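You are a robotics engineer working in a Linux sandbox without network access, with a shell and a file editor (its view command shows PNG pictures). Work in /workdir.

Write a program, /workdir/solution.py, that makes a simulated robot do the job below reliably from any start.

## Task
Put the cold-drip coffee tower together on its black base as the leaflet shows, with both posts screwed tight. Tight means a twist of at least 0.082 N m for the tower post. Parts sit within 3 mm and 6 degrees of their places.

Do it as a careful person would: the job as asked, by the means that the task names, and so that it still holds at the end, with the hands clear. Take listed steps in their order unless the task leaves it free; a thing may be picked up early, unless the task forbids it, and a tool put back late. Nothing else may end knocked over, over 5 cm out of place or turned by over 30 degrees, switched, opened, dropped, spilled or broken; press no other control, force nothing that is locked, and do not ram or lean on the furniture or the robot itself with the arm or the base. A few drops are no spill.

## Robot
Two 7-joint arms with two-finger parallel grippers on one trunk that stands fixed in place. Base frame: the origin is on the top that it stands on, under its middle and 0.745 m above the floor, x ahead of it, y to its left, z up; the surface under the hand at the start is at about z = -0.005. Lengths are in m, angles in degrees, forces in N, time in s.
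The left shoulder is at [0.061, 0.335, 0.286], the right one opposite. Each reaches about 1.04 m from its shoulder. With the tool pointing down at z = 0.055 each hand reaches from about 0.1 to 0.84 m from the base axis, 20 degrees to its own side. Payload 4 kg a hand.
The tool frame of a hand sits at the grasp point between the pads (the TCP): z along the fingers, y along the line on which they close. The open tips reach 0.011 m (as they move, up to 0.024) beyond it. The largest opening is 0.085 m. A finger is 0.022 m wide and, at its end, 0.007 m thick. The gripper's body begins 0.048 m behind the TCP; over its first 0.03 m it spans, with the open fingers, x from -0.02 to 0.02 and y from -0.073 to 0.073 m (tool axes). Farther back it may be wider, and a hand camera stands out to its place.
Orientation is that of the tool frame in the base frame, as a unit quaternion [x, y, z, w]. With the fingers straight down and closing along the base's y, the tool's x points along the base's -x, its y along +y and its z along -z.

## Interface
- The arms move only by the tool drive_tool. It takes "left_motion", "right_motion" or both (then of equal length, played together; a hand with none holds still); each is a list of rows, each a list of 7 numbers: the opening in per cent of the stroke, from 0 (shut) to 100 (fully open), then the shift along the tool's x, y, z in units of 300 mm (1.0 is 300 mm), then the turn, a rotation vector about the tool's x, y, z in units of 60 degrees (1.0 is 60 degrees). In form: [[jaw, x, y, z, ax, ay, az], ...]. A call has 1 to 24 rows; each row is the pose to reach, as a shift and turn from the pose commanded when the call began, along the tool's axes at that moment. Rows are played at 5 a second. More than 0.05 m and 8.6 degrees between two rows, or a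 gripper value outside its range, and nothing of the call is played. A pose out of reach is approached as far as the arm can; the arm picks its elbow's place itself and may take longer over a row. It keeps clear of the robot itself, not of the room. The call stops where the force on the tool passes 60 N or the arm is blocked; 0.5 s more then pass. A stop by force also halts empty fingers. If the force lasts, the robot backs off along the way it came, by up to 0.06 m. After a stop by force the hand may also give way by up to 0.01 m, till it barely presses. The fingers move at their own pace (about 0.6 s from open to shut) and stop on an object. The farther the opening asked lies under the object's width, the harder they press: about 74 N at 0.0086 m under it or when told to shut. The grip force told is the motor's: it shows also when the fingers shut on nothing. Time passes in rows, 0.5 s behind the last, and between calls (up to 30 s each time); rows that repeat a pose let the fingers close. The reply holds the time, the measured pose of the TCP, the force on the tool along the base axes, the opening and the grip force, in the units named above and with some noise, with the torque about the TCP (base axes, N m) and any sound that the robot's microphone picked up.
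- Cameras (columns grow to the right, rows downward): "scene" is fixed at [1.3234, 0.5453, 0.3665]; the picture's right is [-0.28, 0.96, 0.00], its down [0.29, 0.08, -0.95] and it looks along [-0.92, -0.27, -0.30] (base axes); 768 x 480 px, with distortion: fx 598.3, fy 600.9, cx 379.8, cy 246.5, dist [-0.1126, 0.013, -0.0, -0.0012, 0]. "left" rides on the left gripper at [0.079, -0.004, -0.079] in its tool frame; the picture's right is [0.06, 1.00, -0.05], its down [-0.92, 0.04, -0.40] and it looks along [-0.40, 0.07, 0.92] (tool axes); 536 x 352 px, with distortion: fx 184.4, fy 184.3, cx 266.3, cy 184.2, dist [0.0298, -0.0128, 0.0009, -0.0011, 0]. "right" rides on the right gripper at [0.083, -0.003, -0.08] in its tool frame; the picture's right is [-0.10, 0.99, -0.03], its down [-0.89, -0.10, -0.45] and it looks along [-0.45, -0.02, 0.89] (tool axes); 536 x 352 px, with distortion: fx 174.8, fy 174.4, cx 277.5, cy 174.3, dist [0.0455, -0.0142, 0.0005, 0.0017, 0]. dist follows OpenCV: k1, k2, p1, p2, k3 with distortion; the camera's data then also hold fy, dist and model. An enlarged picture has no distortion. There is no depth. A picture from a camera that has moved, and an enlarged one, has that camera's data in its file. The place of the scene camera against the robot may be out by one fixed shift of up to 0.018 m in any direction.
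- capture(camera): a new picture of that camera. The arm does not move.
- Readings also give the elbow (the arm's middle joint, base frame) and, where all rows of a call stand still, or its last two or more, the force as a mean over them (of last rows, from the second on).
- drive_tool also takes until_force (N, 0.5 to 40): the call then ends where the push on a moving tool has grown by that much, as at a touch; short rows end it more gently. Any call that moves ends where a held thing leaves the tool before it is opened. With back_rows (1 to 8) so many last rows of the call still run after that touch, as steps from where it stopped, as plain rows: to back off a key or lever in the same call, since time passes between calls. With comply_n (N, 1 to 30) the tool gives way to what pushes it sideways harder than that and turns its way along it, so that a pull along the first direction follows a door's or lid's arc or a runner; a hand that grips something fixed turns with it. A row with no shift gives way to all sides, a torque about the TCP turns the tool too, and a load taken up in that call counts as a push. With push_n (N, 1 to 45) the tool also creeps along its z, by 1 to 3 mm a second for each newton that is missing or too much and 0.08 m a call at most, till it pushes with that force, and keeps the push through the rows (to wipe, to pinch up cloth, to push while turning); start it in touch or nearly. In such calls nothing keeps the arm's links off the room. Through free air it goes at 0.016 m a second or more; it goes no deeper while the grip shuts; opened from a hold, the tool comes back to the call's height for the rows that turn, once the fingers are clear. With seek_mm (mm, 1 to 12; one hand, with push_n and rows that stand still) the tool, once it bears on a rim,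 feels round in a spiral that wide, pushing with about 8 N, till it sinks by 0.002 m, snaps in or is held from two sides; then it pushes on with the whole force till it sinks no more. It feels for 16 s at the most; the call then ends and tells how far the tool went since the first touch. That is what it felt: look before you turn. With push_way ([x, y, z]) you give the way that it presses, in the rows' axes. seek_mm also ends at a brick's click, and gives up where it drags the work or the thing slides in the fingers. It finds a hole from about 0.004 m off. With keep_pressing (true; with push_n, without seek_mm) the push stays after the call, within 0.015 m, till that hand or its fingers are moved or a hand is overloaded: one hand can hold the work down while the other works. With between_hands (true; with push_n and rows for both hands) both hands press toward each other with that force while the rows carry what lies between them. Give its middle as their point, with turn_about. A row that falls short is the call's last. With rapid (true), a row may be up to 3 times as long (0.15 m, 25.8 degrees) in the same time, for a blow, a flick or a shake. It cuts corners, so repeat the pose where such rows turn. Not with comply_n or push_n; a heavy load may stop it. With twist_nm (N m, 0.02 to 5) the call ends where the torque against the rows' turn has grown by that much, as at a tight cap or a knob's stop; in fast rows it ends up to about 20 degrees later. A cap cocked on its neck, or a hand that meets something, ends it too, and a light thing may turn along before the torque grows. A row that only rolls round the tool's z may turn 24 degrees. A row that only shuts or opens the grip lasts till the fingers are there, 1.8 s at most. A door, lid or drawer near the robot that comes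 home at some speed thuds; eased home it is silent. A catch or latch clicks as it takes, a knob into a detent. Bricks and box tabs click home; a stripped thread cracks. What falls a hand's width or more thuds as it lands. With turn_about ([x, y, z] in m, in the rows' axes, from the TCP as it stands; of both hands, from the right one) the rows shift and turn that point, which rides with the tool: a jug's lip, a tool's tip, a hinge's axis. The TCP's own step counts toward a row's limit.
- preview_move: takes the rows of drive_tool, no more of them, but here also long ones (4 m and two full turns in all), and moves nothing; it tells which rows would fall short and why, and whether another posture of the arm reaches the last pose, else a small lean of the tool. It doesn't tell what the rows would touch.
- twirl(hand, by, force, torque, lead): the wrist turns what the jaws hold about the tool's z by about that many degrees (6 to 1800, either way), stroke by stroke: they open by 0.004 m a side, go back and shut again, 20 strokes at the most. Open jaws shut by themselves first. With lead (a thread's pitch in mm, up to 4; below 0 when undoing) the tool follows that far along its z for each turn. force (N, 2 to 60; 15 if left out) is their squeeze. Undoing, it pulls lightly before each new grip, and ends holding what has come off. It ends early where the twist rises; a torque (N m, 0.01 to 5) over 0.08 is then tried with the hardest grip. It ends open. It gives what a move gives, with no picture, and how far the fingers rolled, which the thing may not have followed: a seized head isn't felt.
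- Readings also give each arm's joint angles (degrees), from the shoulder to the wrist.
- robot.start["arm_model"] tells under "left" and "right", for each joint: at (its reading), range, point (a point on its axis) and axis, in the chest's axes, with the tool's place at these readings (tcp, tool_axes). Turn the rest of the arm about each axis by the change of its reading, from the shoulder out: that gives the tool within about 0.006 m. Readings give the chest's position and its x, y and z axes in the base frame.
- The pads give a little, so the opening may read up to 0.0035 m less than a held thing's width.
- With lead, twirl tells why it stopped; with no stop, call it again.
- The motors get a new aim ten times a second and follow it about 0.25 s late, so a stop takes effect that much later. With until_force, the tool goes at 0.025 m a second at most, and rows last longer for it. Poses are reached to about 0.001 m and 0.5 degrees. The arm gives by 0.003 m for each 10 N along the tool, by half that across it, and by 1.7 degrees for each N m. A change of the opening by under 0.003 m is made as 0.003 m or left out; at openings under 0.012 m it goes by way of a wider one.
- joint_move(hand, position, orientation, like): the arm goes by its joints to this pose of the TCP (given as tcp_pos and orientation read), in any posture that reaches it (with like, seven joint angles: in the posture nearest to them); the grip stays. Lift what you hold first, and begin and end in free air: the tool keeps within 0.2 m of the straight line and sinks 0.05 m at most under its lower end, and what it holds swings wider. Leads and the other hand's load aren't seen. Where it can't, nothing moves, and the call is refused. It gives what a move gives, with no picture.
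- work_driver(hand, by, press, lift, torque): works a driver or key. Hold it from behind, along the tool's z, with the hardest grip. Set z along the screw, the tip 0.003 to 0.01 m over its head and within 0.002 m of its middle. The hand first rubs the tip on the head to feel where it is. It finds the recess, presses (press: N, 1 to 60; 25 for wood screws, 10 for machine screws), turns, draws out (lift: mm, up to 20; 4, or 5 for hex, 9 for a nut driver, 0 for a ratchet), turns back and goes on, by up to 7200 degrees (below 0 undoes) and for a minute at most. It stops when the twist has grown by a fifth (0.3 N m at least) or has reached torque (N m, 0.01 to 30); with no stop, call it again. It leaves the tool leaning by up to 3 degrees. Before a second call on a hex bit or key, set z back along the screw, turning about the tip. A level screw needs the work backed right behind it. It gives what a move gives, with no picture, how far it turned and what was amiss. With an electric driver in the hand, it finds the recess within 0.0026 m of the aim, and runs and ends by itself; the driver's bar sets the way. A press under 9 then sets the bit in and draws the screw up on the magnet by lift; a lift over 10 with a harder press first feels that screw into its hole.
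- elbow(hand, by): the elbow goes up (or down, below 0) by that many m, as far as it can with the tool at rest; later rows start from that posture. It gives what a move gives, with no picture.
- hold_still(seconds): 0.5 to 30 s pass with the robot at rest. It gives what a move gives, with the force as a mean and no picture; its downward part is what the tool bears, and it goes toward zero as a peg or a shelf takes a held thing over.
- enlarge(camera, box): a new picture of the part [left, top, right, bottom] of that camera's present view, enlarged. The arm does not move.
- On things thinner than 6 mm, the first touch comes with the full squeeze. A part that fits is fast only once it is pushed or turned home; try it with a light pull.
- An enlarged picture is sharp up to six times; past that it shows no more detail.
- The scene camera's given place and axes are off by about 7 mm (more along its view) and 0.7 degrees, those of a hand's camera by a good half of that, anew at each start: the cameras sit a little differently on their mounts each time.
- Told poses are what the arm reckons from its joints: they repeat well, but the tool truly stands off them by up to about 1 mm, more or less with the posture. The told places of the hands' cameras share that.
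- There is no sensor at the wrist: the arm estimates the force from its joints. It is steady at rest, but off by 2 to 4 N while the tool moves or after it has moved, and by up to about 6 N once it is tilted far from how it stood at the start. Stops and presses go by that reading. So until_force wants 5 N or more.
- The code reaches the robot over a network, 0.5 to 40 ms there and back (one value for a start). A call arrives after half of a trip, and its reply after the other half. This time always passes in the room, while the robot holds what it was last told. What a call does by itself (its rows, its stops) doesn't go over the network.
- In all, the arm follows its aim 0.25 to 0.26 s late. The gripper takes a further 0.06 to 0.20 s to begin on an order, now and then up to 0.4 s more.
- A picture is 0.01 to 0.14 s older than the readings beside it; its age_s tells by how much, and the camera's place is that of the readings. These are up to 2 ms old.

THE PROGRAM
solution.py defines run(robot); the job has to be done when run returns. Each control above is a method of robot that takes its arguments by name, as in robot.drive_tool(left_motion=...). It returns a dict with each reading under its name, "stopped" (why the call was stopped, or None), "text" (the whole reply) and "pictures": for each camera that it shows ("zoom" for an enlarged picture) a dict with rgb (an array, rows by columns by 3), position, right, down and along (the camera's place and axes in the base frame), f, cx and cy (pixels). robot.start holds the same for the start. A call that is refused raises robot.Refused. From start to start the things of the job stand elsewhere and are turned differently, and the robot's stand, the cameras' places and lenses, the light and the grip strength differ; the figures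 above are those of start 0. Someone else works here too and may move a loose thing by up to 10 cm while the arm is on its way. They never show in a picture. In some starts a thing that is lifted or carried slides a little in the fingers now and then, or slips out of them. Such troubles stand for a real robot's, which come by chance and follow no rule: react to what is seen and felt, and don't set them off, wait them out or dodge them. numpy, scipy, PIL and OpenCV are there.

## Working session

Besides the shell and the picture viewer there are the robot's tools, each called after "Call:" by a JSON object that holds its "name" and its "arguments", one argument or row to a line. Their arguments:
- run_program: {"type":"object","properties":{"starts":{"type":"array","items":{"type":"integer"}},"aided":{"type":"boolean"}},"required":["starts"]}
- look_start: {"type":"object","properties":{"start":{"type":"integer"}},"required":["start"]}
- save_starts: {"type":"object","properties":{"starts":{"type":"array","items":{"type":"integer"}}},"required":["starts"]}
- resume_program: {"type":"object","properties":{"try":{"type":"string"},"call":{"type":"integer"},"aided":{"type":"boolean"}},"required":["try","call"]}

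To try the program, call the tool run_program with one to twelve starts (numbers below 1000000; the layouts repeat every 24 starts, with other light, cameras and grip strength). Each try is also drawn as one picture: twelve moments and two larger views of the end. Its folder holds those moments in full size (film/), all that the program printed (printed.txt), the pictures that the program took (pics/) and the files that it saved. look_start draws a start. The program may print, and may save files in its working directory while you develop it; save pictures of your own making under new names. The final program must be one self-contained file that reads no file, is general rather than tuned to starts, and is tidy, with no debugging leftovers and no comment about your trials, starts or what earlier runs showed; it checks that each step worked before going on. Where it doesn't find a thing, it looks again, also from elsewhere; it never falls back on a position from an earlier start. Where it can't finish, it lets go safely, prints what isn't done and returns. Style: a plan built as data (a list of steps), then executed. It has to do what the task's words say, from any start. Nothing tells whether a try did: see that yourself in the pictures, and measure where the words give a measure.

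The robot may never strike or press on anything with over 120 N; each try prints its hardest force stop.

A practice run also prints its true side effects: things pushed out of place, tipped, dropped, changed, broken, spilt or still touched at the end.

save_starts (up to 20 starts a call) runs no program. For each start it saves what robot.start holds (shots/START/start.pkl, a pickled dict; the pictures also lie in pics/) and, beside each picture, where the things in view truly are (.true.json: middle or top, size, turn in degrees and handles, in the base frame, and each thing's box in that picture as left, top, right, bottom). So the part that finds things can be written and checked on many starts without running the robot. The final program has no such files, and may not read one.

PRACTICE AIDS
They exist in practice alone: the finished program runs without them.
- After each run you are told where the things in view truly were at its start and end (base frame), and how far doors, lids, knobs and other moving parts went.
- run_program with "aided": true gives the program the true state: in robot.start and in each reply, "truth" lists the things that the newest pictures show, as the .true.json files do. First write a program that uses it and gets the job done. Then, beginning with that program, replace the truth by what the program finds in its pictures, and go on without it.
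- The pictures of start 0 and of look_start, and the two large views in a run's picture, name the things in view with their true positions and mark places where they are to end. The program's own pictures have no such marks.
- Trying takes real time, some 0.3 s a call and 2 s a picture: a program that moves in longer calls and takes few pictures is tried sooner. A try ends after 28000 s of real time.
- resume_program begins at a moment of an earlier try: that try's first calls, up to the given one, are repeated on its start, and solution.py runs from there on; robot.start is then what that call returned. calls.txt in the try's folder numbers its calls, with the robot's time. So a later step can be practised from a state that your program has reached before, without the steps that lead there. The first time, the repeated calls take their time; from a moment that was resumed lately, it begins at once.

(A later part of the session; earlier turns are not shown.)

Call:
{"name": "run_program", "arguments": {
  "starts": [2,3,18,0,20]
}}

```text
start 2: the program ran to its end; ended at 607 s after 294 calls; force stops 0; side effects: none; picture: runs/017_start2/film.png
truly, at the start (base frame, m): cork pad middle [0.682, -0.006, 0.011], turned -35.0 degrees; coffee tamper middle [0.569, 0.095, 0.036], turned 44.0 degrees; small carafe middle [0.389, 0.314, 0.042], turned 121.0 degrees; funnel top middle [0.379, 0.092, 0.018], turned 169.0 degrees; dark tower shelf middle [0.702, -0.189, 0.024], turned -50.0 degrees; pale tower shelf middle [0.635, -0.262, 0.024], turned 135.0 degrees; brewing cup middle [0.209, 0.237, 0.041], turned -163.0 degrees; filter basket middle [0.51, 0.159, 0.034], turned -108.0 degrees; water spreader middle [0.309, 0.279, 0.017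], turned 90.0 degrees; post knob middle [0.503, -0.346, 0.022], turned 26.0 degrees; post knob middle [0.462, -0.267, 0.022], turned -142.0 degrees; drip valve middle [0.194, 0.16, 0.033], turned 109.0 degrees; water flask middle [0.303, 0.026, 0.05], turned 125.0 degrees; flask lid middle [0.474, 0.094, 0.024], turned 173.0 degrees; tower post middle [0.504, -0.262, 0.133], turned -176.0 degrees; tower post middle [0.557, -0.33, 0.133], turned -68.0 degrees
truly, at the end (base frame, m): cork pad middle [0.424, -0.077, 0.035], turned -50.0 degrees; coffee tamper middle [0.459, 0.001, 0.055], turned 38.0 degrees; small carafe middle [0.424, -0.077, 0.074], turned 116.0 degrees; funnel top middle [0.418, 0.139, 0.018], turned 169.0 degrees; dark tower shelf middle [0.702, -0.189, 0.024], turned -50.0 degrees; pale tower shelf middle [0.635, -0.262, 0.024], turned 135.0 degrees; brewing cup middle [0.209, 0.237, 0.041], turned -163.0 degrees; filter basket middle [0.51, 0.159, 0.034], turned -108.0 degrees; water spreader middle [0.309, 0.279, 0.017], turned 90.0 degrees; post knob middle [0.503, -0.346, 0.022], turned 26.0 degrees; post knob middle [0.462, -0.267, 0.022], turned -142.0 degrees; drip valve middle [0.194, 0.16, 0.033], turned 109.0 degrees; water flask middle [0.303, 0.026, 0.05], turned 125.0 degrees; flask lid middle [0.474, 0.094, 0.024], turned 173.0 degrees; tower post middle [0.398, -0.018, 0.152], turned 77.0 degrees; tower post middle [0.449, -0.136, 0.152], turned -164.0 degrees
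funnel <run_path>.Trouble: it is not where it was
calls 294 sim 606s real 872s

start 3: the program ran to its end; ended at 125 s after 95 calls; force stops 0; side effects: none; picture: runs/017_start3/film.png
truly, at the start (base frame, m): cork pad middle [0.666, -0.033, 0.014], turned -135.0 degrees; coffee tamper middle [0.358, 0.26, 0.034], turned 47.0 degrees; small carafe middle [0.301, 0.013, 0.04], turned -30.0 degrees; funnel top middle [0.47, 0.091, 0.017], turned -134.0 degrees; dark tower shelf middle [0.729, -0.163, 0.022], turned 134.0 degrees; pale tower shelf middle [0.623, -0.249, 0.022], turned -63.0 degrees; brewing cup middle [0.21, 0.211, 0.039], turned -160.0 degrees; filter basket middle [0.313, 0.103, 0.032], turned -61.0 degrees; water spreader middle [0.308, 0.332, 0.016], turned -8.0 degrees; post knob middle [0.763, -0.128, 0.012], turned -158.0 degrees; post knob middle [0.35, 0.028, 0.02], turned 31.0 degrees; drip valve middle [0.266, 0.279, 0.031], turned 125.0 degrees; water flask middle [0.424, 0.213, 0.048], turned -129.0 degrees; flask lid middle [0.161, 0.067, 0.019], turned -147.0 degrees; tower post middle [0.503, -0.262, 0.129], turned -29.0 degrees; tower post middle [0.556, -0.329, 0.129], turned 60.0 degrees
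truly, at the end (base frame, m): cork pad middle [0.666, -0.033, 0.014], turned -135.0 degrees; coffee tamper middle [0.358, 0.26, 0.034], turned 47.0 degrees; small carafe middle [0.301, 0.013, 0.04], turned -30.0 degrees; funnel top middle [0.47, 0.091, 0.017], turned -134.0 degrees; dark tower shelf middle [0.729, -0.163, 0.022], turned 134.0 degrees; pale tower shelf middle [0.623, -0.249, 0.022], turned -63.0 degrees; brewing cup middle [0.21, 0.211, 0.039], turned -160.0 degrees; filter basket middle [0.313, 0.103, 0.032], turned -61.0 degrees; water spreader middle [0.308, 0.332, 0.016], turned -8.0 degrees; post knob middle [0.763, -0.128, 0.012], turned -158.0 degrees; post knob middle [0.35, 0.028, 0.02], turned 31.0 degrees; drip valve middle [0.266, 0.279, 0.031], turned 125.0 degrees; water flask middle [0.424, 0.213, 0.048], turned -129.0 degrees; flask lid middle [0.161, 0.067, 0.019], turned -147.0 degrees; tower post middle [0.476, -0.18, 0.129], turned -16.0 degrees; tower post middle [0.556, -0.329, 0.129], turned 60.0 degrees
first post <run_path>.Trouble: the move was stopped in row 8 (right hand): the held thing left the tool; the commanded pose is now the measured one
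calls 95 sim 125s real 204s

start 18: the program ran to its end; ended at 427 s after 191 calls; force stops 0; side effects: none; picture: runs/017_start18/film.png
truly, at the start (base frame, m): cork pad middle [0.576, 0.019, 0.007], turned 39.0 degrees; coffee tamper middle [0.352, -0.088, 0.026], turned -68.0 degrees; small carafe middle [0.156, 0.181, 0.032], turned -85.0 degrees; funnel top middle [0.465, 0.151, 0.01], turned 141.0 degrees; dark tower shelf middle [0.677, -0.167, 0.015], turned 130.0 degrees; pale tower shelf middle [0.768, -0.094, 0.015], turned -27.0 degrees; brewing cup middle [0.314, 0.149, 0.031], turned -3.0 degrees; filter basket middle [0.384, 0.211, 0.025], turned 43.0 degrees; water spreader middle [0.247, 0.321, 0.006], turned -64.0 degrees; post knob middle [0.513, 0.182, 0.005], turned 173.0 degrees; post knob middle [0.589, -0.252, 0.013], turned 121.0 degrees; drip valve middle [0.263, 0.179, 0.027], turned -109.0 degrees; water flask middle [0.237, 0.121, 0.04], turned -162.0 degrees; flask lid middle [0.368, 0.074, 0.015], turned -1.0 degrees; tower post middle [0.575, -0.219, 0.119], turned -65.0 degrees; tower post middle [0.64, -0.27, 0.119], turned 33.0 degrees
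truly, at the end (base frame, m): cork pad middle [0.462, -0.06, 0.025], turned 40.0 degrees; coffee tamper middle [0.352, -0.088, 0.026], turned -68.0 degrees; small carafe middle [0.156, 0.181, 0.032], turned -85.0 degrees; funnel top middle [0.465, 0.151, 0.01], turned 141.0 degrees; dark tower shelf middle [0.677, -0.167, 0.015], turned 130.0 degrees; pale tower shelf middle [0.768, -0.094, 0.015], turned -27.0 degrees; brewing cup middle [0.314, 0.149, 0.031], turned -3.0 degrees; filter basket middle [0.384, 0.211, 0.025], turned 43.0 degrees; water spreader middle [0.246, 0.322, 0.006], turned -64.0 degrees; post knob middle [0.513, 0.182, 0.005], turned 173.0 degrees; post knob middle [0.589, -0.252, 0.013], turned 121.0 degrees; drip valve middle [0.263, 0.179, 0.027], turned -109.0 degrees; water flask middle [0.237, 0.121, 0.04], turned -162.0 degrees; flask lid middle [0.368, 0.074, 0.015], turned -1.0 degrees; tower post middle [0.415, -0.023, 0.138], turned 178.0 degrees; tower post middle [0.51, -0.099, 0.138], turned -93.0 degrees
cork pad <run_path>.Trouble: the move was stopped in row 8 (right hand): the held thing left the tool; the commanded pose is now the measured one
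calls 191 sim 427s real 661s

start 0: the program ran to its end; ended at 250 s after 123 calls; force stops 0; side effects: none; picture: runs/017_start0/film.png
truly, at the start (base frame, m): cork pad middle [0.649, 0.403, 0.01], turned -132.0 degrees; coffee tamper middle [0.373, 0.414, 0.022], turned -161.0 degrees; small carafe middle [0.378, 0.167, 0.036], turned -121.0 degrees; funnel top middle [0.407, 0.28, 0.013], turned -80.0 degrees; dark tower shelf middle [0.809, 0.248, 0.019], turned -5.0 degrees; pale tower shelf middle [0.785, 0.376, 0.019], turned -157.0 degrees; brewing cup middle [0.184, 0.168, 0.035], turned -118.0 degrees; filter basket middle [0.25, 0.094, 0.028], turned 122.0 degrees; water spreader middle [0.285, 0.225, 0.012], turned -88.0 degrees; post knob middle [0.579, 0.094, 0.016], turned -93.0 degrees; post knob middle [0.486, 0.38, 0.016], turned 176.0 degrees; drip valve middle [0.156, 0.265, 0.027], turned 161.0 degrees; water flask middle [0.217, 0.284, 0.044], turned 120.0 degrees; flask lid middle [0.296, 0.337, 0.018], turned 117.0 degrees; tower post middle [0.741, 0.144, 0.126], turned 135.0 degrees; tower post middle [0.818, 0.174, 0.126], turned 29.0 degrees
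truly, at the end (base frame, m): cork pad middle [0.649, 0.403, 0.01], turned -132.0 degrees; coffee tamper middle [0.373, 0.414, 0.022], turned -161.0 degrees; small carafe middle [0.378, 0.167, 0.036], turned -121.0 degrees; funnel top middle [0.407, 0.28, 0.013], turned -80.0 degrees; dark tower shelf middle [0.809, 0.248, 0.019], turned -5.0 degrees; pale tower shelf middle [0.785, 0.376, 0.019], turned -157.0 degrees; brewing cup middle [0.184, 0.168, 0.035], turned -118.0 degrees; filter basket middle [0.25, 0.094, 0.028], turned 122.0 degrees; water spreader middle [0.285, 0.225, 0.012], turned -88.0 degrees; post knob middle [0.529, 0.023, 0.005], turned 73.0 degrees; post knob middle [0.486, 0.38, 0.016], turned 176.0 degrees; drip valve middle [0.156, 0.265, 0.027], turned 161.0 degrees; water flask middle [0.217, 0.284, 0.044], turned 120.0 degrees; flask lid middle [0.296, 0.337, 0.018], turned 117.0 degrees; tower post middle [0.483, 0.185, 0.145], turned -58.0 degrees; tower post middle [0.818, 0.174, 0.126], turned 29.0 degrees
tighten first post <run_path>.Trouble: the base is not where it was
calls 123 sim 250s real 407s

start 20: the program ran to its end; ended at 379 s after 218 calls; force stops 0; side effects: tower post is still touched; picture: runs/017_start20/film.png
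truly, at the start (base frame, m): cork pad middle [0.261, 0.302, 0.006], turned -130.0 degrees; coffee tamper middle [0.345, 0.122, 0.027], turned 83.0 degrees; small carafe middle [0.32, 0.229, 0.033], turned 144.0 degrees; funnel top middle [0.592, 0.092, 0.006], turned -152.0 degrees; dark tower shelf middle [0.707, -0.158, 0.015], turned 121.0 degrees; pale tower shelf middle [0.663, -0.247, 0.015], turned 118.0 degrees; brewing cup middle [0.21, 0.043, 0.032], turned 87.0 degrees; filter basket middle [0.404, 0.379, 0.015], turned 140.0 degrees; water spreader middle [0.639, 0.016, 0.008], turned 36.0 degrees; post knob middle [0.629, -0.077, 0.013], turned 147.0 degrees; post knob middle [0.453, -0.203, 0.013], turned -101.0 degrees; drip valve middle [0.184, 0.19, 0.024], turned 56.0 degrees; water flask middle [0.455, 0.167, 0.041], turned 35.0 degrees; flask lid middle [0.155, 0.106, 0.015], turned 40.0 degrees; tower post middle [0.491, -0.277, 0.125], turned -34.0 degrees; tower post middle [0.571, -0.332, 0.125], turned -85.0 degrees
truly, at the end (base frame, m): cork pad middle [0.261, 0.302, 0.006], turned -130.0 degrees; coffee tamper middle [0.345, 0.123, 0.027], turned 83.0 degrees; small carafe middle [0.32, 0.229, 0.033], turned 144.0 degrees; funnel top middle [0.592, 0.092, 0.006], turned -153.0 degrees; dark tower shelf middle [0.707, -0.158, 0.015], turned 121.0 degrees; pale tower shelf middle [0.663, -0.247, 0.015], turned 118.0 degrees; brewing cup middle [0.21, 0.043, 0.032], turned 87.0 degrees; filter basket middle [0.404, 0.379, 0.015], turned 140.0 degrees; water spreader middle [0.639, 0.016, 0.008], turned 36.0 degrees; post knob middle [0.629, -0.077, 0.013], turned 147.0 degrees; post knob middle [0.453, -0.203, 0.013], turned -101.0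 degrees; drip valve middle [0.184, 0.19, 0.024], turned 56.0 degrees; water flask middle [0.455, 0.167, 0.041], turned 35.0 degrees; flask lid middle [0.155, 0.106, 0.015], turned 40.0 degrees; tower post middle [0.388, -0.028, 0.145], turned 44.0 degrees; tower post middle [0.468, -0.13, 0.145], turned -47.0 degrees
second post <run_path>.Trouble: it does not go down on its seat
calls 218 sim 379s real 618s
```

```bash
cd /workdir; grep -v found runs/017_start2/log.txt | cut -c1-150 | head -150
```

```text
[88 83s 84r] line up 0.62 [15.8  -5.49 -3.88  0.21 -0.02 -0.1 ]
[88 83s 190r] scale 97.15
[88 83s 190r] first post right 0 -0.00 0.53
[91 117s 206r]   sight 0.77 0.89 1.09 [-0.2  0.1  0.2]
[94 121s 208r]   sight 0.79 0.88 1.12 [-0.4 -0.1 -0.1]
[99 127s 211r]    settled 4 [ 0.07 -0.21 -1.11 -0.06  0.1  -0.  ]
[100 128s 213r]   grip 13.20 12.82
[105 134s 220r]   tower 0.63 1.98 [ 0.5   0.5   0.   -0.   -0.    0.19]
[106 134s 220r]   anchor right 0.72 0.29 [-0.75  0.12  0.32  0.   -0.   -0.16]
[107 134s 221r]   anchor scene 0.72 0.16 [ 0.13  0.27  0.03  0.   -0.    0.  ]
[107 134s 221r]   held 0.71 0.71 1.16 [ 0.51 -0.11 -0.55  0.11  0.1   0.  ]
[113 141s 227r]    settled 5 [-0.13 -0.17 -0.3  -0.01 -0.09  0.11]
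[114 143s 230r]   lower 2.03 [-0.33 -0.47  1.63] False [ 1.9 -2.5  2.6]
[115 145s 233r]   lower -2.00 [-0.63 -1.27 -0.07] False [-0.2 -4.9  5.9]
[119 148s 238r]   tower 0.65 1.92 [-0.51  0.11  0.    0.   -0.   -0.39]
[120 148s 239r]   anchor right 0.71 0.33 [-0.77 -0.    0.22  0.01 -0.   -0.06]
[121 148s 240r]   anchor scene 0.61 0.36 [-0.04  0.02  0.2   0.   -0.    0.  ]
[121 148s 240r]   sits 0.73 1.29 [ 0.   -0.4   0.02  0.17  0.03  0.  ]
[121 148s 240r] tighten right
[124 151s 242r]   sight 0.77 1.00 1.08 [-0.8 -0.9  0.2]
[127 155s 244r]   sight 0.76 1.00 1.04 [ 0.3  0.4 -0.1]
[128 156s 245r]    settled 0 [-0.02 -0.07  0.21 -0.    0.01  0.2 ]
[129 221s 360r]   twirl 900.00 None
[130 287s 471r]   twirl 645.00 the twist at the wrist rose to the torque asked for
[134 291s 475r]   tower 0.56 1.91 [ -7.15 -10.42   0.     0.    -0.    -8.3 ]
[135 291s 475r]   anchor right 0.66 0.31 [ 1.    0.46 -0.04 -0.01 -0.   -0.63]
[136 291s 476r]   anchor scene 0.60 0.41 [-0.15 -0.28 -0.    0.   -0.   -0.  ]
[136 291s 476r]   sits 0.65 1.32 [ 0.43  0.73  0.36  0.43  0.1  -0.  ]
[136 291s 476r] second post right 0 -0.00 0.24
[139 295s 479r]   sight 0.77 0.90 1.07 [0.  0.  0.3]
[142 299s 482r]   sight 0.78 0.88 1.11 [-0.1  0.   0.2]
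[146 304s 484r]    settled 3 [ 0.44 -0.35 -0.23 -0.15 -0.05  0.07]
[147 305s 487r]   grip 13.20 12.82
[152 310s 493r]   tower 0.62 1.86 [ 1.13 -0.24  0.    0.    0.   -1.23]
[153 310s 494r]   anchor right 0.74 0.20 [-0.42 -0.68  0.13  0.   -0.    0.03]
[154 310s 495r]   anchor scene 0.61 0.51 [-0.22 -0.33  0.18  0.   -0.   -0.  ]
[154 310s 495r]   held 0.72 0.72 1.16 [-0.85 -0.8   0.11  0.2  -0.35  0.  ]
[156 313s 497r]    settled 1 [ 0.13  0.05  0.79  0.   -0.13  0.04]
[157 315s 500r]   lower 2.03 [-0.33 -0.15  1.25] False [ 1.1 -1.1  3. ]
[158 317s 503r]   lower -2.00 [-0.63 -0.43 -0.55] False [-1.1 -2.4  6.8]
[162 320s 510r]   tower 0.62 1.83 [-0.07  0.03  0.   -0.    0.    0.11]
[163 320s 510r]   anchor right 0.72 0.33 [-0.34 -0.44  0.31  0.   -0.    0.08]
[164 320s 511r]   anchor scene 0.56 0.50 [-0.21 -0.35  0.1   0.   -0.    0.  ]
[164 320s 511r]   sits 0.72 1.28 [-0.48 -0.11 -0.23  0.18  0.07 -0.  ]
[164 320s 511r] tighten right
[167 323s 513r]   sight 0.75 1.00 1.01 [-0.3 -0.8  0.3]
[170 327s 516r]   sight 0.73 1.00 0.95 [ 0.1 -0.1 -0.1]
[171 328s 516r]    settled 0 [-0.18  0.3  -0.3   0.1   0.02 -0.25]
[172 392s 617r]   twirl 900.00 None
[173 457s 717r]   twirl 652.00 the twist at the wrist rose to the torque asked for
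[177 460s 721r]   tower 0.58 1.76 [ 3.55  1.82  0.    0.   -0.   -5.39]
[178 460s 721r]   anchor right 0.68 0.30 [-0.    0.1   0.74  0.02 -0.    0.05]
[179 460s 722r]   anchor scene 0.54 0.49 [-0.39 -0.68  0.13  0.   -0.    0.  ]
[179 460s 722r]   sits 0.65 1.28 [ 0.13 -0.09  0.6   0.2  -0.22 -0.  ]
[179 460s 723r] cork pad left -46 -6.54 5.57
[185 474s 731r]   sight 0.67 1.00 0.69 [-0.2  0.3 -0.5]
[188 476s 733r]   sight 0.69 0.96 0.67 [ 0.2 -0.2  0.4]
[189 477s 733r]    settled 0 [ 0.25  0.12  0.38  0.11 -0.36  0.03]
[190 478s 734r]   grip 56.10 56.15
[195 484s 742r]   tower 0.60 1.30 [ 0.4  -1.11  0.   -0.   -0.   -0.01]
[196 484s 743r]   held 0.71 0.72 0.88 [ 0.09  0.36 -1.35 -0.01  1.08  0.01]
[196 484s 743r]   gap 2.81
[201 496s 754r]   anchor left 0.68 0.50 [-0.68  0.22  0.52  0.05  0.01 -0.03]
[202 496s 755r]   anchor scene 0.52 0.59 [-0.12  0.    0.49  0.   -0.    0.  ]
[202 496s 755r]   held 0.63 0.62 1.62 [-0.77 -0.15  1.04 -0.03  0.23  0.03]
[212 508s 765r]    settled 9 [-0.03 -0.04 -1.12  0.09  0.03 -0.05]
[213 510s 767r]   lower -1.00 [0.16 0.51 0.32] False [ 0.6 -1.3  2.5]
[214 511s 770r]   lower -2.00 [0.22 0.48 0.24] False [-0.2 -1.   6.6]
[218 513s 775r]   tower 0.58 1.49 [ 0.1   0.21  0.   -0.   -0.    0.15]
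[219 513s 775r]   anchor left 0.60 0.34 [-0.44  0.16  0.36  0.04  0.01 -0.07]
[220 513s 776r]   anchor scene 0.53 0.58 [ 0.   0.1  0.2  0.  -0.   0. ]
[220 513s 776r]   sits 0.69 1.50 [0.16 0.09 0.06 0.2  0.52 0.  ]
[220 513s 776r] tamper left 0 -0.00 0.67
[224 522s 781r]   sight 0.67 0.95 0.89 [-0.4 -0.7 -0.6]
[227 524s 783r]   sight 0.66 1.00 0.85 [-0.4  0.3 -0.2]
[231 529s 785r]    settled 3 [-0.18 -0.04 -0.98  0.02  0.09  0.19]
[232 530s 787r]   grip 26.80 27.01
[237 534s 793r]   tower 0.66 1.63 [-0.74  0.05  0.   -0.   -0.    0.11]
[238 534s 793r]   held 0.67 0.67 0.78 [-0.77  0.19 -0.19  0.08 -0.47  0.  ]
[238 534s 793r]   gap 17.83
[243 547s 805r]   anchor left 0.61 0.29 [-0.62 -0.57 -0.62  0.   -0.03 -0.18]
[244 547s 806r]   anchor scene 0.53 0.42 [-0.07  0.    0.29  0.   -0.   -0.  ]
[244 547s 806r]   held 0.64 0.64 1.64 [0.01 0.05 0.28 0.1  0.39 0.  ]
[251 555s 812r]    settled 6 [-0.16  0.16 -1.02 -0.08  0.06 -0.06]
[252 557s 815r]   lower -1.00 [-0.42 -0.33  0.78] False [-1.4 -0.9  3.9]
[253 559s 818r]   lower -2.00 [-0.24 -0.56  0.88] True [-1.3 -0.7  1.4]
[257 562s 822r]   tower 0.59 1.43 [ 0.25 -0.16  0.    0.    0.    0.07]
[258 562s 822r]   anchor left 0.66 0.29 [-0.48 -0.3   0.08 -0.01  0.01 -0.11]
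[259 562s 823r]   anchor scene 0.48 0.40 [-1.06 -1.74  0.62  0.   -0.    0.  ]
[259 562s 823r]   sits 0.46 1.74 [ 1.49  0.28  0.12 -0.17  0.3   0.  ]
[259 562s 824r] carafe left 0 -0.00 2.39
[262 566s 827r]   sight 0.57 1.00 1.05 [-0.2 -0.7 -0.8]
[265 569s 829r]   sight 0.57 1.00 1.03 [-0.3 -0.3 -0. ]
[266 570s 829r]    settled 0 [ 0.32  0.36 -0.29 -0.23  0.06  0.05]
[267 571s 831r]   grip 52.40 52.27
[272 577s 838r]   tower 0.68 1.55 [ 0.06  0.18  0.   -0.   -0.   -0.18]
[273 577s 840r]   held 0.70 0.69 0.93 [-0.63  0.65 -0.06  0.1  -0.31 -0.  ]
[273 577s 840r]   gap 8.77
[278 589s 850r]   anchor left 0.59 0.53 [-0.67 -0.01 -0.7  -0.01 -0.02  0.06]
[279 589s 851r]   anchor scene 0.61 0.41 [ 0.05  0.09  0.    0.   -0.   -0.  ]
[279 589s 851r]   held 0.56 0.57 1.82 [ 0.17  0.01 -0.16  0.03  0.07  0.  ]
[283 594s 855r]    settled 3 [ 0.1  -0.08  0.11  0.26 -0.25 -0.13]
[284 595s 857r]   lower -1.00 [-0.22 -0.08  1.39] False [-1.4 -1.   4.7]
[285 596s 860r]   lower -2.00 [ 0.38 -0.74  0.89] False [-2.2 -0.1  9.7]
[289 599s 865r]   tower 0.62 1.44 [-0.42 -0.    0.    0.   -0.   -0.05]
[290 599s 865r]   anchor left 0.64 0.53 [-0.03 -0.41 -0.39  0.01 -0.01  0.04]
[291 599s 866r]   anchor scene 0.51 0.46 [-0.01 -0.08 -0.15  0.   -0.    0.  ]
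[291 599s 866r]   sits 0.56 2.00 [ 0.46 -0.32  0.62  0.08  0.29  0.  ]
[291 599s 867r] funnel left 0 -0.00 2.43
[294 606s 872r]   sight 0.15 1.00 0.11 [1.7 2.9 0. ]
[294 606s 872r] Traceback (most recent call last):
  File "solution.py", line 1716, in run
    try: _run(_Robot(robot, start))
         ~~~~^^^^^^^^^^^^^^^^^^^^^^
  File "solution.py", line 1636, in run
    builder.carry_out(step)
    ~~~~~~~~~~~~~~~~~^^^^^^
  File "solution.py", line 1698, in _carry2
    return _carry(self, step)
  File "solution.py", line 1628, in carry_out
    getattr(self, step.action)(step)
    ~~~~~~~~~~~~~~~~~~~~~~~~~~^^^^^^
  File "solution.py", line 1606, in put
    self.pick(thing, choice)
    ~~~~~~~~~^^^^^^^^^^^^^^^
  File "solution.py", line 1464, in pick
    self.reach(arm, thing, choice.grasp.pose, choice.opening)
    ~~~~~~~~~~^^^^^^^^^^^^^^^^^^^^^^^^^^^^^^^^^^^^^^^^^^^^^^^
  File "solution.py", line 1455, in reach
    self.sight(arm, thing)
    ~~~~~~~~~~^^^^^^^^^^^^
  File "solution.py", line 1442, in sight
    raise Trouble("it is not where it was")
<run_path>.Trouble: it is not where it was
```

```bash
cd /workdir && grep -v found runs/017_start3/log.txt | cut -c1-150 | head -30;  grep -v found runs/017_start0/log.txt | cut -c1-150 | head -50; tail -4 runs/017_start3/replies.txt | cut -c1-900
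```

```text
[84 79s 81r] line up 0.65 [-3.76 -1.15 -7.59  0.16 -0.28  0.05]
[84 79s 177r] scale 95.04
[84 79s 177r] first post right 0 -0.00 0.53
[87 114s 194r]   sight 0.83 0.87 1.19 [ 0.1 -0.2  0.2]
[90 118s 196r]   sight 0.84 0.87 1.20 [-0.5  0.1  0.1]
[92 120s 197r]    settled 1 [ 0.41 -0.29 -0.54  0.08 -0.03  0.13]
[93 122s 199r]   grip 12.90 12.54
[95 125s 204r] Traceback (most recent call last):
  File "solution.py", line 1716, in run
    try: _run(_Robot(robot, start))
         ~~~~^^^^^^^^^^^^^^^^^^^^^^
  File "solution.py", line 1636, in run
    builder.carry_out(step)
    ~~~~~~~~~~~~~~~~~^^^^^^
  File "solution.py", line 1698, in _carry2
    return _carry(self, step)
  File "solution.py", line 1628, in carry_out
    getattr(self, step.action)(step)
    ~~~~~~~~~~~~~~~~~~~~~~~~~~^^^^^^
  File "solution.py", line 1607, in put
    self.place(step, choice)
    ~~~~~~~~~~^^^^^^^^^^^^^^
  File "solution.py", line 1560, in place
    bench.travel(arm, shift(z=clear - short) @ choice.seat @ choice.grasp.pose @ aside)
    ~~~~~~~~~~~~^^^^^^^^^^^^^^^^^^^^^^^^^^^^^^^^^^^^^^^^^^^^^^^^^^^^^^^^^^^^^^^^^^^^^^^
  File "solution.py", line 1107, in travel
    raise Trouble(f"the move was {stopped}")
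<run_path>.Trouble: the move was stopped in row 8 (right hand): the held thing left the tool; the commanded pose is now the measured one

[78 75s 74r] line up 0.65 [-5.07  9.13 -9.34 -0.04 -0.54 -0.3 ]
[78 75s 170r] scale 95.84
[78 75s 170r] first post left 15 2.51 1.20
[81 111s 187r]   sight 0.79 0.81 1.12 [ 0.4 -0.2  0.1]
[84 115s 190r]   sight 0.71 0.91 1.01 [-0.3  0.1  0.1]
[85 116s 190r]    settled 0 [-0.14  0.31 -0.08  0.05  0.04 -0.12]
[86 116s 192r]   grip 12.80 12.65
[91 122s 201r]   tower 0.70 1.97 [-0.05  0.17  0.   -0.   -0.    0.01]
[92 122s 201r]   anchor left 0.73 0.24 [ 0.03 -0.6   0.17  0.   -0.    0.04]
[93 122s 202r]   anchor scene 0.63 0.21 [-0.05  0.28 -0.11  0.   -0.    0.  ]
[93 122s 202r]   held 0.74 0.75 1.21 [ 0.71  0.51 -0.73  0.01 -0.09  0.  ]
[102 133s 211r]    settled 8 [-0.18 -0.02  1.24 -0.06 -0.1  -0.02]
[103 135s 214r]   lower 1.91 [0.48 0.02 2.17] False [-2.1  0.5  1. ]
[104 137s 217r]   lower -2.00 [ 0.18  0.22 -0.33] False [-3.3  0.5  4.7]
[108 140s 222r]   tower 0.70 1.92 [-0.28 -0.15  0.    0.   -0.    0.04]
[109 140s 223r]   anchor left 0.71 0.44 [-0.25 -0.46  0.23  0.   -0.    0.02]
[110 140s 223r]   anchor scene 0.59 0.33 [-0.12  0.35  0.05  0.   -0.    0.  ]
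[110 140s 223r]   sits 0.72 1.30 [ 0.35 -0.13 -0.7   0.06  0.25  0.  ]
[110 140s 223r] tighten left
[113 143s 225r]   sight 0.75 1.00 1.07 [ 0.8 -0.6 -0.1]
[116 147s 228r]   sight 0.73 1.00 1.03 [-0.4  0.2 -0.3]
[117 148s 228r]    settled 0 [-0.21 -0.25 -0.23 -0.14  0.07 -0.08]
[118 208s 335r]   twirl 900.00 None
[119 247s 403r]   twirl 322.00 the twist at the wrist rose to the torque asked for
[123 250s 407r]   tower 0.15 1.84 [ 3.42 -3.55  0.   -0.    0.   -0.63]
[123 250s 407r] Traceback (most recent call last):
  File "solution.py", line 1716, in run
    try: _run(_Robot(robot, start))
         ~~~~^^^^^^^^^^^^^^^^^^^^^^
  File "solution.py", line 1636, in run
    builder.carry_out(step)
    ~~~~~~~~~~~~~~~~~^^^^^^
  File "solution.py", line 1698, in _carry2
    return _carry(self, step)
  File "solution.py", line 1628, in carry_out
    getattr(self, step.action)(step)
    ~~~~~~~~~~~~~~~~~~~~~~~~~~^^^^^^
  File "solution.py", line 1625, in tighten
    self.inspect(arm, step)
    ~~~~~~~~~~~~^^^^^^^^^^^
  File "solution.py", line 1588, in inspect
    self.bench.follow_tower(arm)
    ~~~~~~~~~~~~~~~~~~~~~~~^^^^^
  File "solution.py", line 1184, in follow_tower
    raise Trouble("the base is not where it was")
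<run_path>.Trouble: the base is not where it was

[94] drive_tool {'right_motion': (6, [8.54, -0.15, 0.02, -55.01, 0.0, 0.0, -0.0])} 
    t: 123.3 | left_tcp_pos: [0.2704, 0.6197, 0.4005] | left_orientation: [0.866, 0.5, -0.001, 0.0] | left_wrist_force: [0.1, -0.2, -2.7] | left_moment: [-0.02, 0.01, -0.05] | left_grip_width: 0.0851 | left_grasp_force: 0.0 | left_joint angles: [-57.6, 6.2, -3.8, 82.8, 0.4, 91.1, -6.2] | left_elbow: [0.0791, 0.371, 0.7038] | right_tcp_pos: [0.5024, -0.2621, 0.2706] | right_orientation: [0.999, 0.051, 0.0, 0.0] | right_wrist_force: [0.5, -1.2, 0.0] | right_moment: [0.33, -0.38, 0.07] | right_grip_width: 0.0129 | right_grasp_force: 30.5 | right_joint angles: [8.5, 20.8, -0.1, 87.6, 0.0, 71.6, -2.7] | right_elbow: [0.2079, -0.3129, 0.6792] | right joints allow a turn about the tool's z of: [230.0, -230.0] | chest position: [-0.0001, 0.0001, 0.2857] | chest axes: [[1.0, 0.0, 0.0], [0.0, 1.0, 0.0], [0.0, 0.0, 1.0]]
[95] drive_tool {'right_motion': (10, [8.54, -76.97, -227.22, -54.9, 0.0, -0.0, -32.58])} 
    t: 125.2 | left_tcp_pos: [0.2705, 0.6196, 0.4005] | left_orientation: [0.866, 0.5, -0.001, 0.0] | left_wrist_force: [0.1, -0.1, -2.7] | left_moment: [-0.02, 0.0, -0.05] | left_grip_width: 0.0851 | left_grasp_force: 0.0 | left_joint angles: [-57.5, 6.1, -3.8, 82.8, 0.4, 91.1, -6.2] | left_elbow: [0.0791, 0.371, 0.7038] | right_tcp_pos: [0.451, -0.1158, 0.3281] | right_orientation: [0.973, 0.232, 0.0, 0.002] | right_wrist_force: [0.6, -0.6, 0.2] | right_moment: [0.34, -0.06, 0.03] | right_grip_width: 0.0085 | right_grasp_force: 0.1 | right_joint angles: [22.8, 19.1, -8.5, 79.6, 3.0, 81.5, -4.5] | right_elbow: [0.188, -0.2817, 0.6841] | right joints allow a turn about the tool's z of: [180.0, -230.0] | chest position: [-0.0001, -0.0, 0.2857] |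 chest axes: [[1.0, -0.0001, 0.0], [0.0001, 1.0, 0.0], [0.0, 0.0, 1.0]] | heard: thud | stopped in row 8 (right hand): the held thing left the too
```

View /workdir/runs/017_start3/film.png

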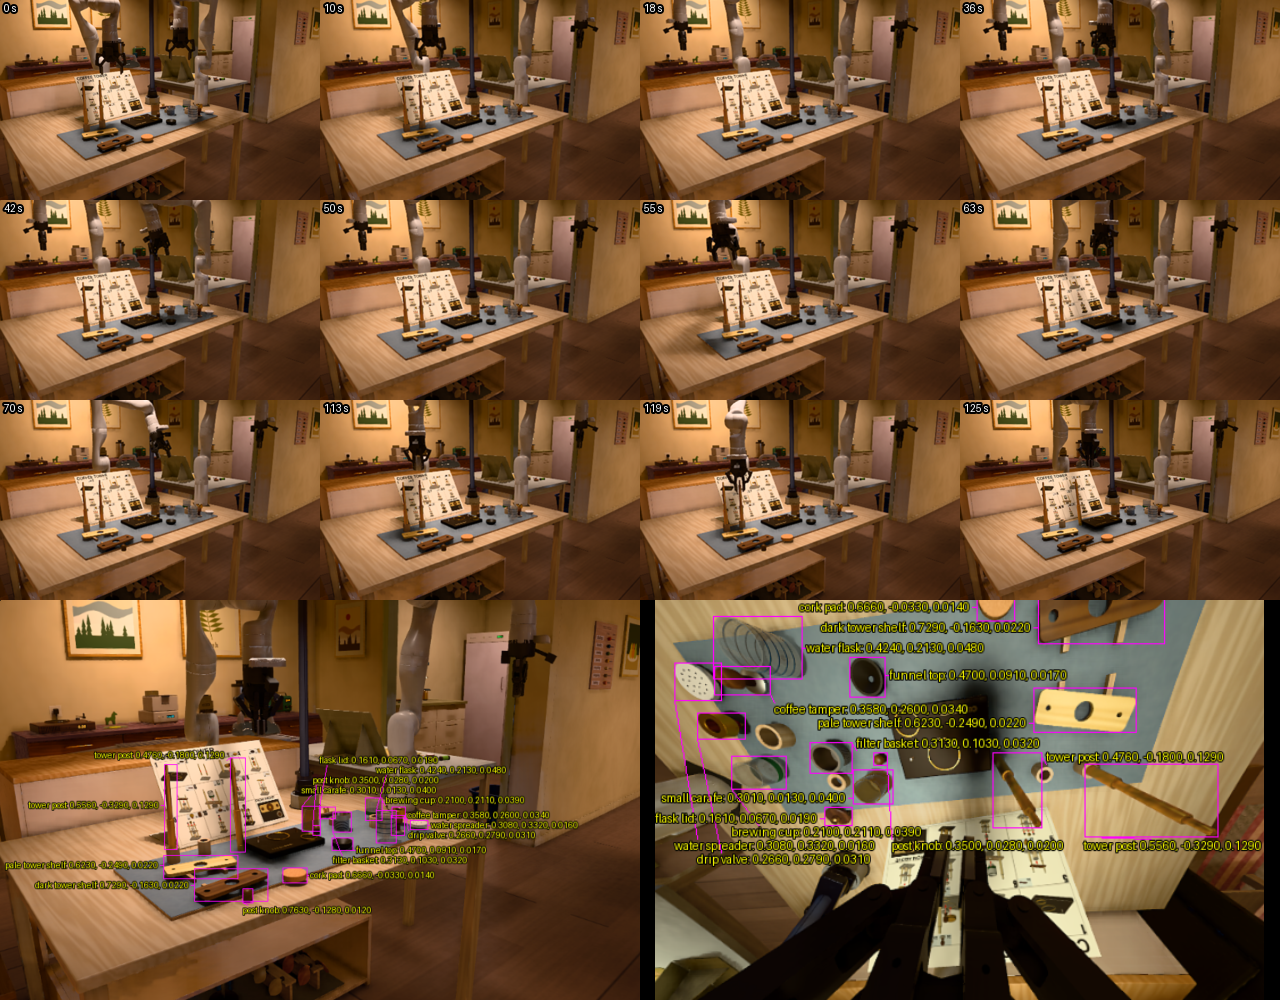

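```bash
cd /workdir && grep -v found runs/017_start20/log.txt | cut -c1-150 | head -70; grep -v found runs/017_start18/log.txt | cut -c1-150 | grep -E "twirl|tower|cork|grip|sits|lower"; tail -2 runs/017_start18/replies.txt | cut -c1-1200
```

```text
[97 80s 88r] line up 0.62 [ 0.26  6.93  3.9  -0.   -0.36 -0.21]
[97 80s 201r] scale 98.35
[97 80s 201r] first post right 0 -0.00 0.52
[100 114s 217r]   sight 0.82 0.94 1.16 [ 0.   0.5 -0.1]
[103 119s 220r]   sight 0.82 0.94 1.18 [-0.4 -0.2 -0.1]
[107 123s 223r]    settled 3 [-0.3  -0.41 -0.07  0.21  0.15 -0.05]
[108 124s 224r]   grip 13.20 12.98
[113 129s 231r]   tower 0.63 1.94 [ 0.46  0.77  0.    0.   -0.    0.09]
[114 129s 232r]   anchor right 0.75 0.29 [-0.19 -0.24  0.17 -0.   -0.   -0.12]
[115 129s 233r]   anchor scene 0.52 0.71 [-0.16 -0.19  0.22 -0.   -0.    0.  ]
[115 129s 233r]   held 0.69 0.70 1.16 [-0.37 -0.37  0.47  0.11 -0.02  0.  ]
[123 139s 241r]    settled 7 [ 0.14  0.07 -1.15 -0.21 -0.14  0.1 ]
[124 141s 244r]   lower 2.15 [-0.2  -0.33  9.4 ] True [ 0.3 -0.7 -0.4]
[126 141s 245r]   anchor right 0.75 0.21 [-0.04 -0.06  0.25 -0.   -0.   -0.12]
[127 141s 246r]   anchor scene 0.53 0.63 [ 0.09 -0.02  0.21 -0.   -0.    0.  ]
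[127 141s 246r]   held 0.69 0.69 1.15 [-0.56  0.58  0.33 -0.15 -0.13 -0.  ]
[129 143s 247r]    settled 1 [-0.05  0.16  0.06 -0.19 -0.16 -0.05]
[130 146s 252r]   lower 2.15 [-0.45 -0.26  1.78] False [-0.1 -0.2 -1. ]
[131 147s 255r]   lower -2.00 [-1.15  0.84 -0.02] False [-2.1  1.   3. ]
[135 150s 259r]   tower 0.63 1.82 [ 0.04  0.27  0.   -0.    0.    0.04]
[136 150s 260r]   anchor right 0.74 0.27 [-0.1  -0.4   0.28  0.   -0.   -0.11]
[137 150s 261r]   anchor scene 0.52 0.69 [ 0.02 -0.12  0.33 -0.   -0.    0.  ]
[137 150s 261r]   sits 0.67 1.26 [-0.24 -0.42 -0.12 -0.08  0.    0.  ]
[137 150s 261r] tighten right
[140 153s 263r]   sight 0.75 1.00 1.04 [ 0.1 -0.5  0.2]
[143 157s 266r]   sight 0.71 1.00 0.97 [-0.1  0.5  0.1]
[146 160s 267r]    settled 2 [ 0.16  0.34 -0.63 -0.19  0.11 -0.09]
[147 224s 369r]   twirl 900.00 None
[148 284s 467r]   twirl 750.00 None
[149 309s 502r]   twirl 95.00 the twist at the wrist rose to the torque asked for
[153 312s 506r]   tower 0.66 1.80 [-1.09  0.39  0.   -0.   -0.   -0.45]
[154 312s 506r]   anchor right 0.71 0.26 [-0.46 -0.22 -0.01 -0.   -0.    0.02]
[155 312s 507r]   anchor scene 0.54 0.72 [ 0.23  0.01  0.38 -0.   -0.    0.  ]
[155 312s 507r]   sits 0.64 1.25 [-0.32 -0.41  0.11 -0.34 -0.13 -0.  ]
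[155 312s 507r] second post right 0 -0.00 0.24
[158 316s 510r]   sight 0.82 0.89 1.17 [-0.3  0.4  0. ]
[161 321s 513r]   sight 0.78 0.88 1.12 [-0.8  0.2 -0. ]
[162 321s 513r]    settled 0 [ 0.33  0.03 -0.42  0.38  0.33  0.13]
[163 322s 514r]   grip 13.20 12.98
[168 328s 522r]   tower 0.63 1.79 [-0.17  0.13  0.    0.   -0.   -0.  ]
[169 328s 523r]   anchor right 0.74 0.28 [-0.03 -0.88  0.05  0.   -0.    0.05]
[170 328s 523r]   anchor scene 0.71 0.10 [-0.67 -0.57  0.32 -0.   -0.    0.  ]
[170 328s 523r]   held 0.57 0.56 1.16 [ 0.65 -0.17  0.15  0.14  0.1   0.  ]
[191 352s 573r]    settled 19 [0.87 0.11 1.44 0.8  0.05 0.59]
[192 353s 576r]   lower 2.15 [-0.68 -2.66  9.73] True [ 2.7 -1.  -0.7]
[194 354s 579r]   anchor right 0.70 0.30 [ 0.03 -0.82  0.26  0.   -0.01  0.06]
[195 354s 580r]   anchor scene 0.70 0.10 [-0.6  -0.49  0.22 -0.   -0.    0.  ]
[195 354s 580r]   held 0.41 0.41 1.17 [ 0.55  0.91  0.36 -0.01 -0.05 -0.  ]
[205 365s 596r]    settled 9 [ 0.08 -0.18 -1.18 -0.82 -0.28  0.01]
[206 367s 600r]   lower 2.15 [0.62 0.28 9.23] True [-0.5 -0.6 -0.6]
[208 368s 601r]   anchor right 0.74 0.27 [ 0.23 -0.7   0.2   0.   -0.01  0.08]
[209 368s 602r]   anchor scene 0.67 0.10 [-0.64 -0.48  0.13 -0.   -0.    0.  ]
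[209 368s 602r]   held 0.34 0.62 1.16 [-13.95   0.78   2.46  -0.39  -4.02  -0.03]
[216 375s 611r]    settled 6 [-0.17  0.2   0.61 -0.12 -0.03  0.1 ]
[217 377s 614r]   lower 2.15 [0.91 0.25 6.07] True [ 1.2 -0.3  0.7]
[218 379s 618r]   lower -2.00 [0.71 0.05 6.07] True [1.  0.1 0.6]
[218 379s 618r] Traceback (most recent call last):
  File "solution.py", line 1716, in run
    try: _run(_Robot(robot, start))
         ~~~~^^^^^^^^^^^^^^^^^^^^^^
  File "solution.py", line 1636, in run
    builder.carry_out(step)
    ~~~~~~~~~~~~~~~~~^^^^^^
  File "solution.py", line 1698, in _carry2
    return _carry(self, step)
  File "solution.py", line 1628, in carry_out
    getattr(self, step.action)(step)
    ~~~~~~~~~~~~~~~~~~~~~~~~~~^^^^^^
  File "solution.py", line 1607, in put
    self.place(step, choice)
[87 122s 219r]   grip 12.50 12.23
[92 127s 227r]   tower 0.64 1.96 [-0.01  0.26  0.   -0.   -0.    0.06]
[99 135s 236r]   lower 1.61 [0.61 0.27 1.6 ] False [1.1 0.1 1.3]
[100 136s 239r]   lower -2.00 [ 0.78 -0.35 -0.71] True [ 1.6 -0.1  0.8]
[104 139s 244r]   tower 0.64 1.90 [-0.24  0.03  0.   -0.    0.    0.03]
[106 139s 245r]   sits 0.78 1.34 [ 0.2  -0.1  -0.61 -0.04  0.16 -0.  ]
[114 210s 362r]   twirl 900.00 None
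[115 249s 428r]   twirl 326.00 the twist at the wrist rose to the torque asked for
[119 252s 432r]   tower 0.66 1.88 [-0.88 -0.11  0.    0.    0.   -0.09]
[121 252s 433r]   sits 0.74 1.32 [ 0.45 -0.16  0.94 -0.01  0.15 -0.  ]
[131 266s 443r]   grip 12.50 12.23
[136 272s 450r]   tower 0.64 1.87 [ 0.72  0.15  0.   -0.   -0.    0.1 ]
[153 290s 467r]   lower 1.61 [ 0.06 -0.02  1.14] False [ 0.8  0.4 -1. ]
[154 292s 470r]   lower -2.00 [ 0.87 -0.71 -1.16] False [ 1.8 -1.   0. ]
[158 295s 474r]   tower 0.64 1.81 [ 0.15 -0.84  0.    0.    0.   -0.51]
[160 295s 476r]   sits 0.71 1.32 [-0.43 -0.05 -1.13 -0.1   0.21 -0.  ]
[168 366s 578r]   twirl 900.00 None
[169 405s 636r]   twirl 326.00 the twist at the wrist rose to the torque asked for
[173 408s 640r]   tower 0.61 1.68 [-1.02 -0.13  0.   -0.   -0.   -0.13]
[175 408s 642r]   sits 0.71 1.31 [ 0.13 -0.08  0.64 -0.07  0.2   0.  ]
[175 408s 642r] cork pad right 0 -0.00 4.90
[183 418s 650r]   grip 53.00 53.53
[188 424s 657r]   tower 0.65 1.82 [0.88 0.08 0.   0.   0.   0.08]
[191] drive_tool {'right_motion': (16, [49.53, 0.11, 0.26, 79.14, -0.0, -0.02, -0.01]), 'until_force': 10} 
    t: 426.7 | left_tcp_pos: [0.2701, 0.6197, 0.3999] | left_orientation: [0.866, 0.499, 0.001, -0.002] | left_wrist_force: [1.3, -1.0, 1.2] | left_moment: [0.11, 0.07, -0.06] | left_grip_width: 0.085 | left_grasp_force: 0.1 | left_joint angles: [-61.4, 6.1, -8.2, 83.1, 1.0, 90.7, -6.7] | left_elbow: [0.0762, 0.371, 0.7038] | right_tcp_pos: [0.4621, -0.0613, 0.2567] | right_orientation: [0.983, 0.184, -0.001, -0.002] | right_wrist_force: [1.7, -0.9, 0.2] | right_moment: [0.11, 0.2, 0.23] | right_grip_width: 0.0491 | right_grasp_force: 0.0 | right_joint angles: [37.4, 26.0, 6.2, 82.2, -3.1, 72.0, -9.7] | right_elbow: [0.21, -0.222, 0.6641] | right joints allow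 a turn about the tool's z of: [210.0, -240.0] | chest position: [-0.0002, 0.0001, 0.2858] | chest axes: [[1.0, 0.0, 0.0], [0.0, 1.0, 0.0], [0.0, 0.0, 1.0]] | heard: thud | stopped in row 8 (right hand): the held thing left the tool; the commanded pose is now the measured one
```

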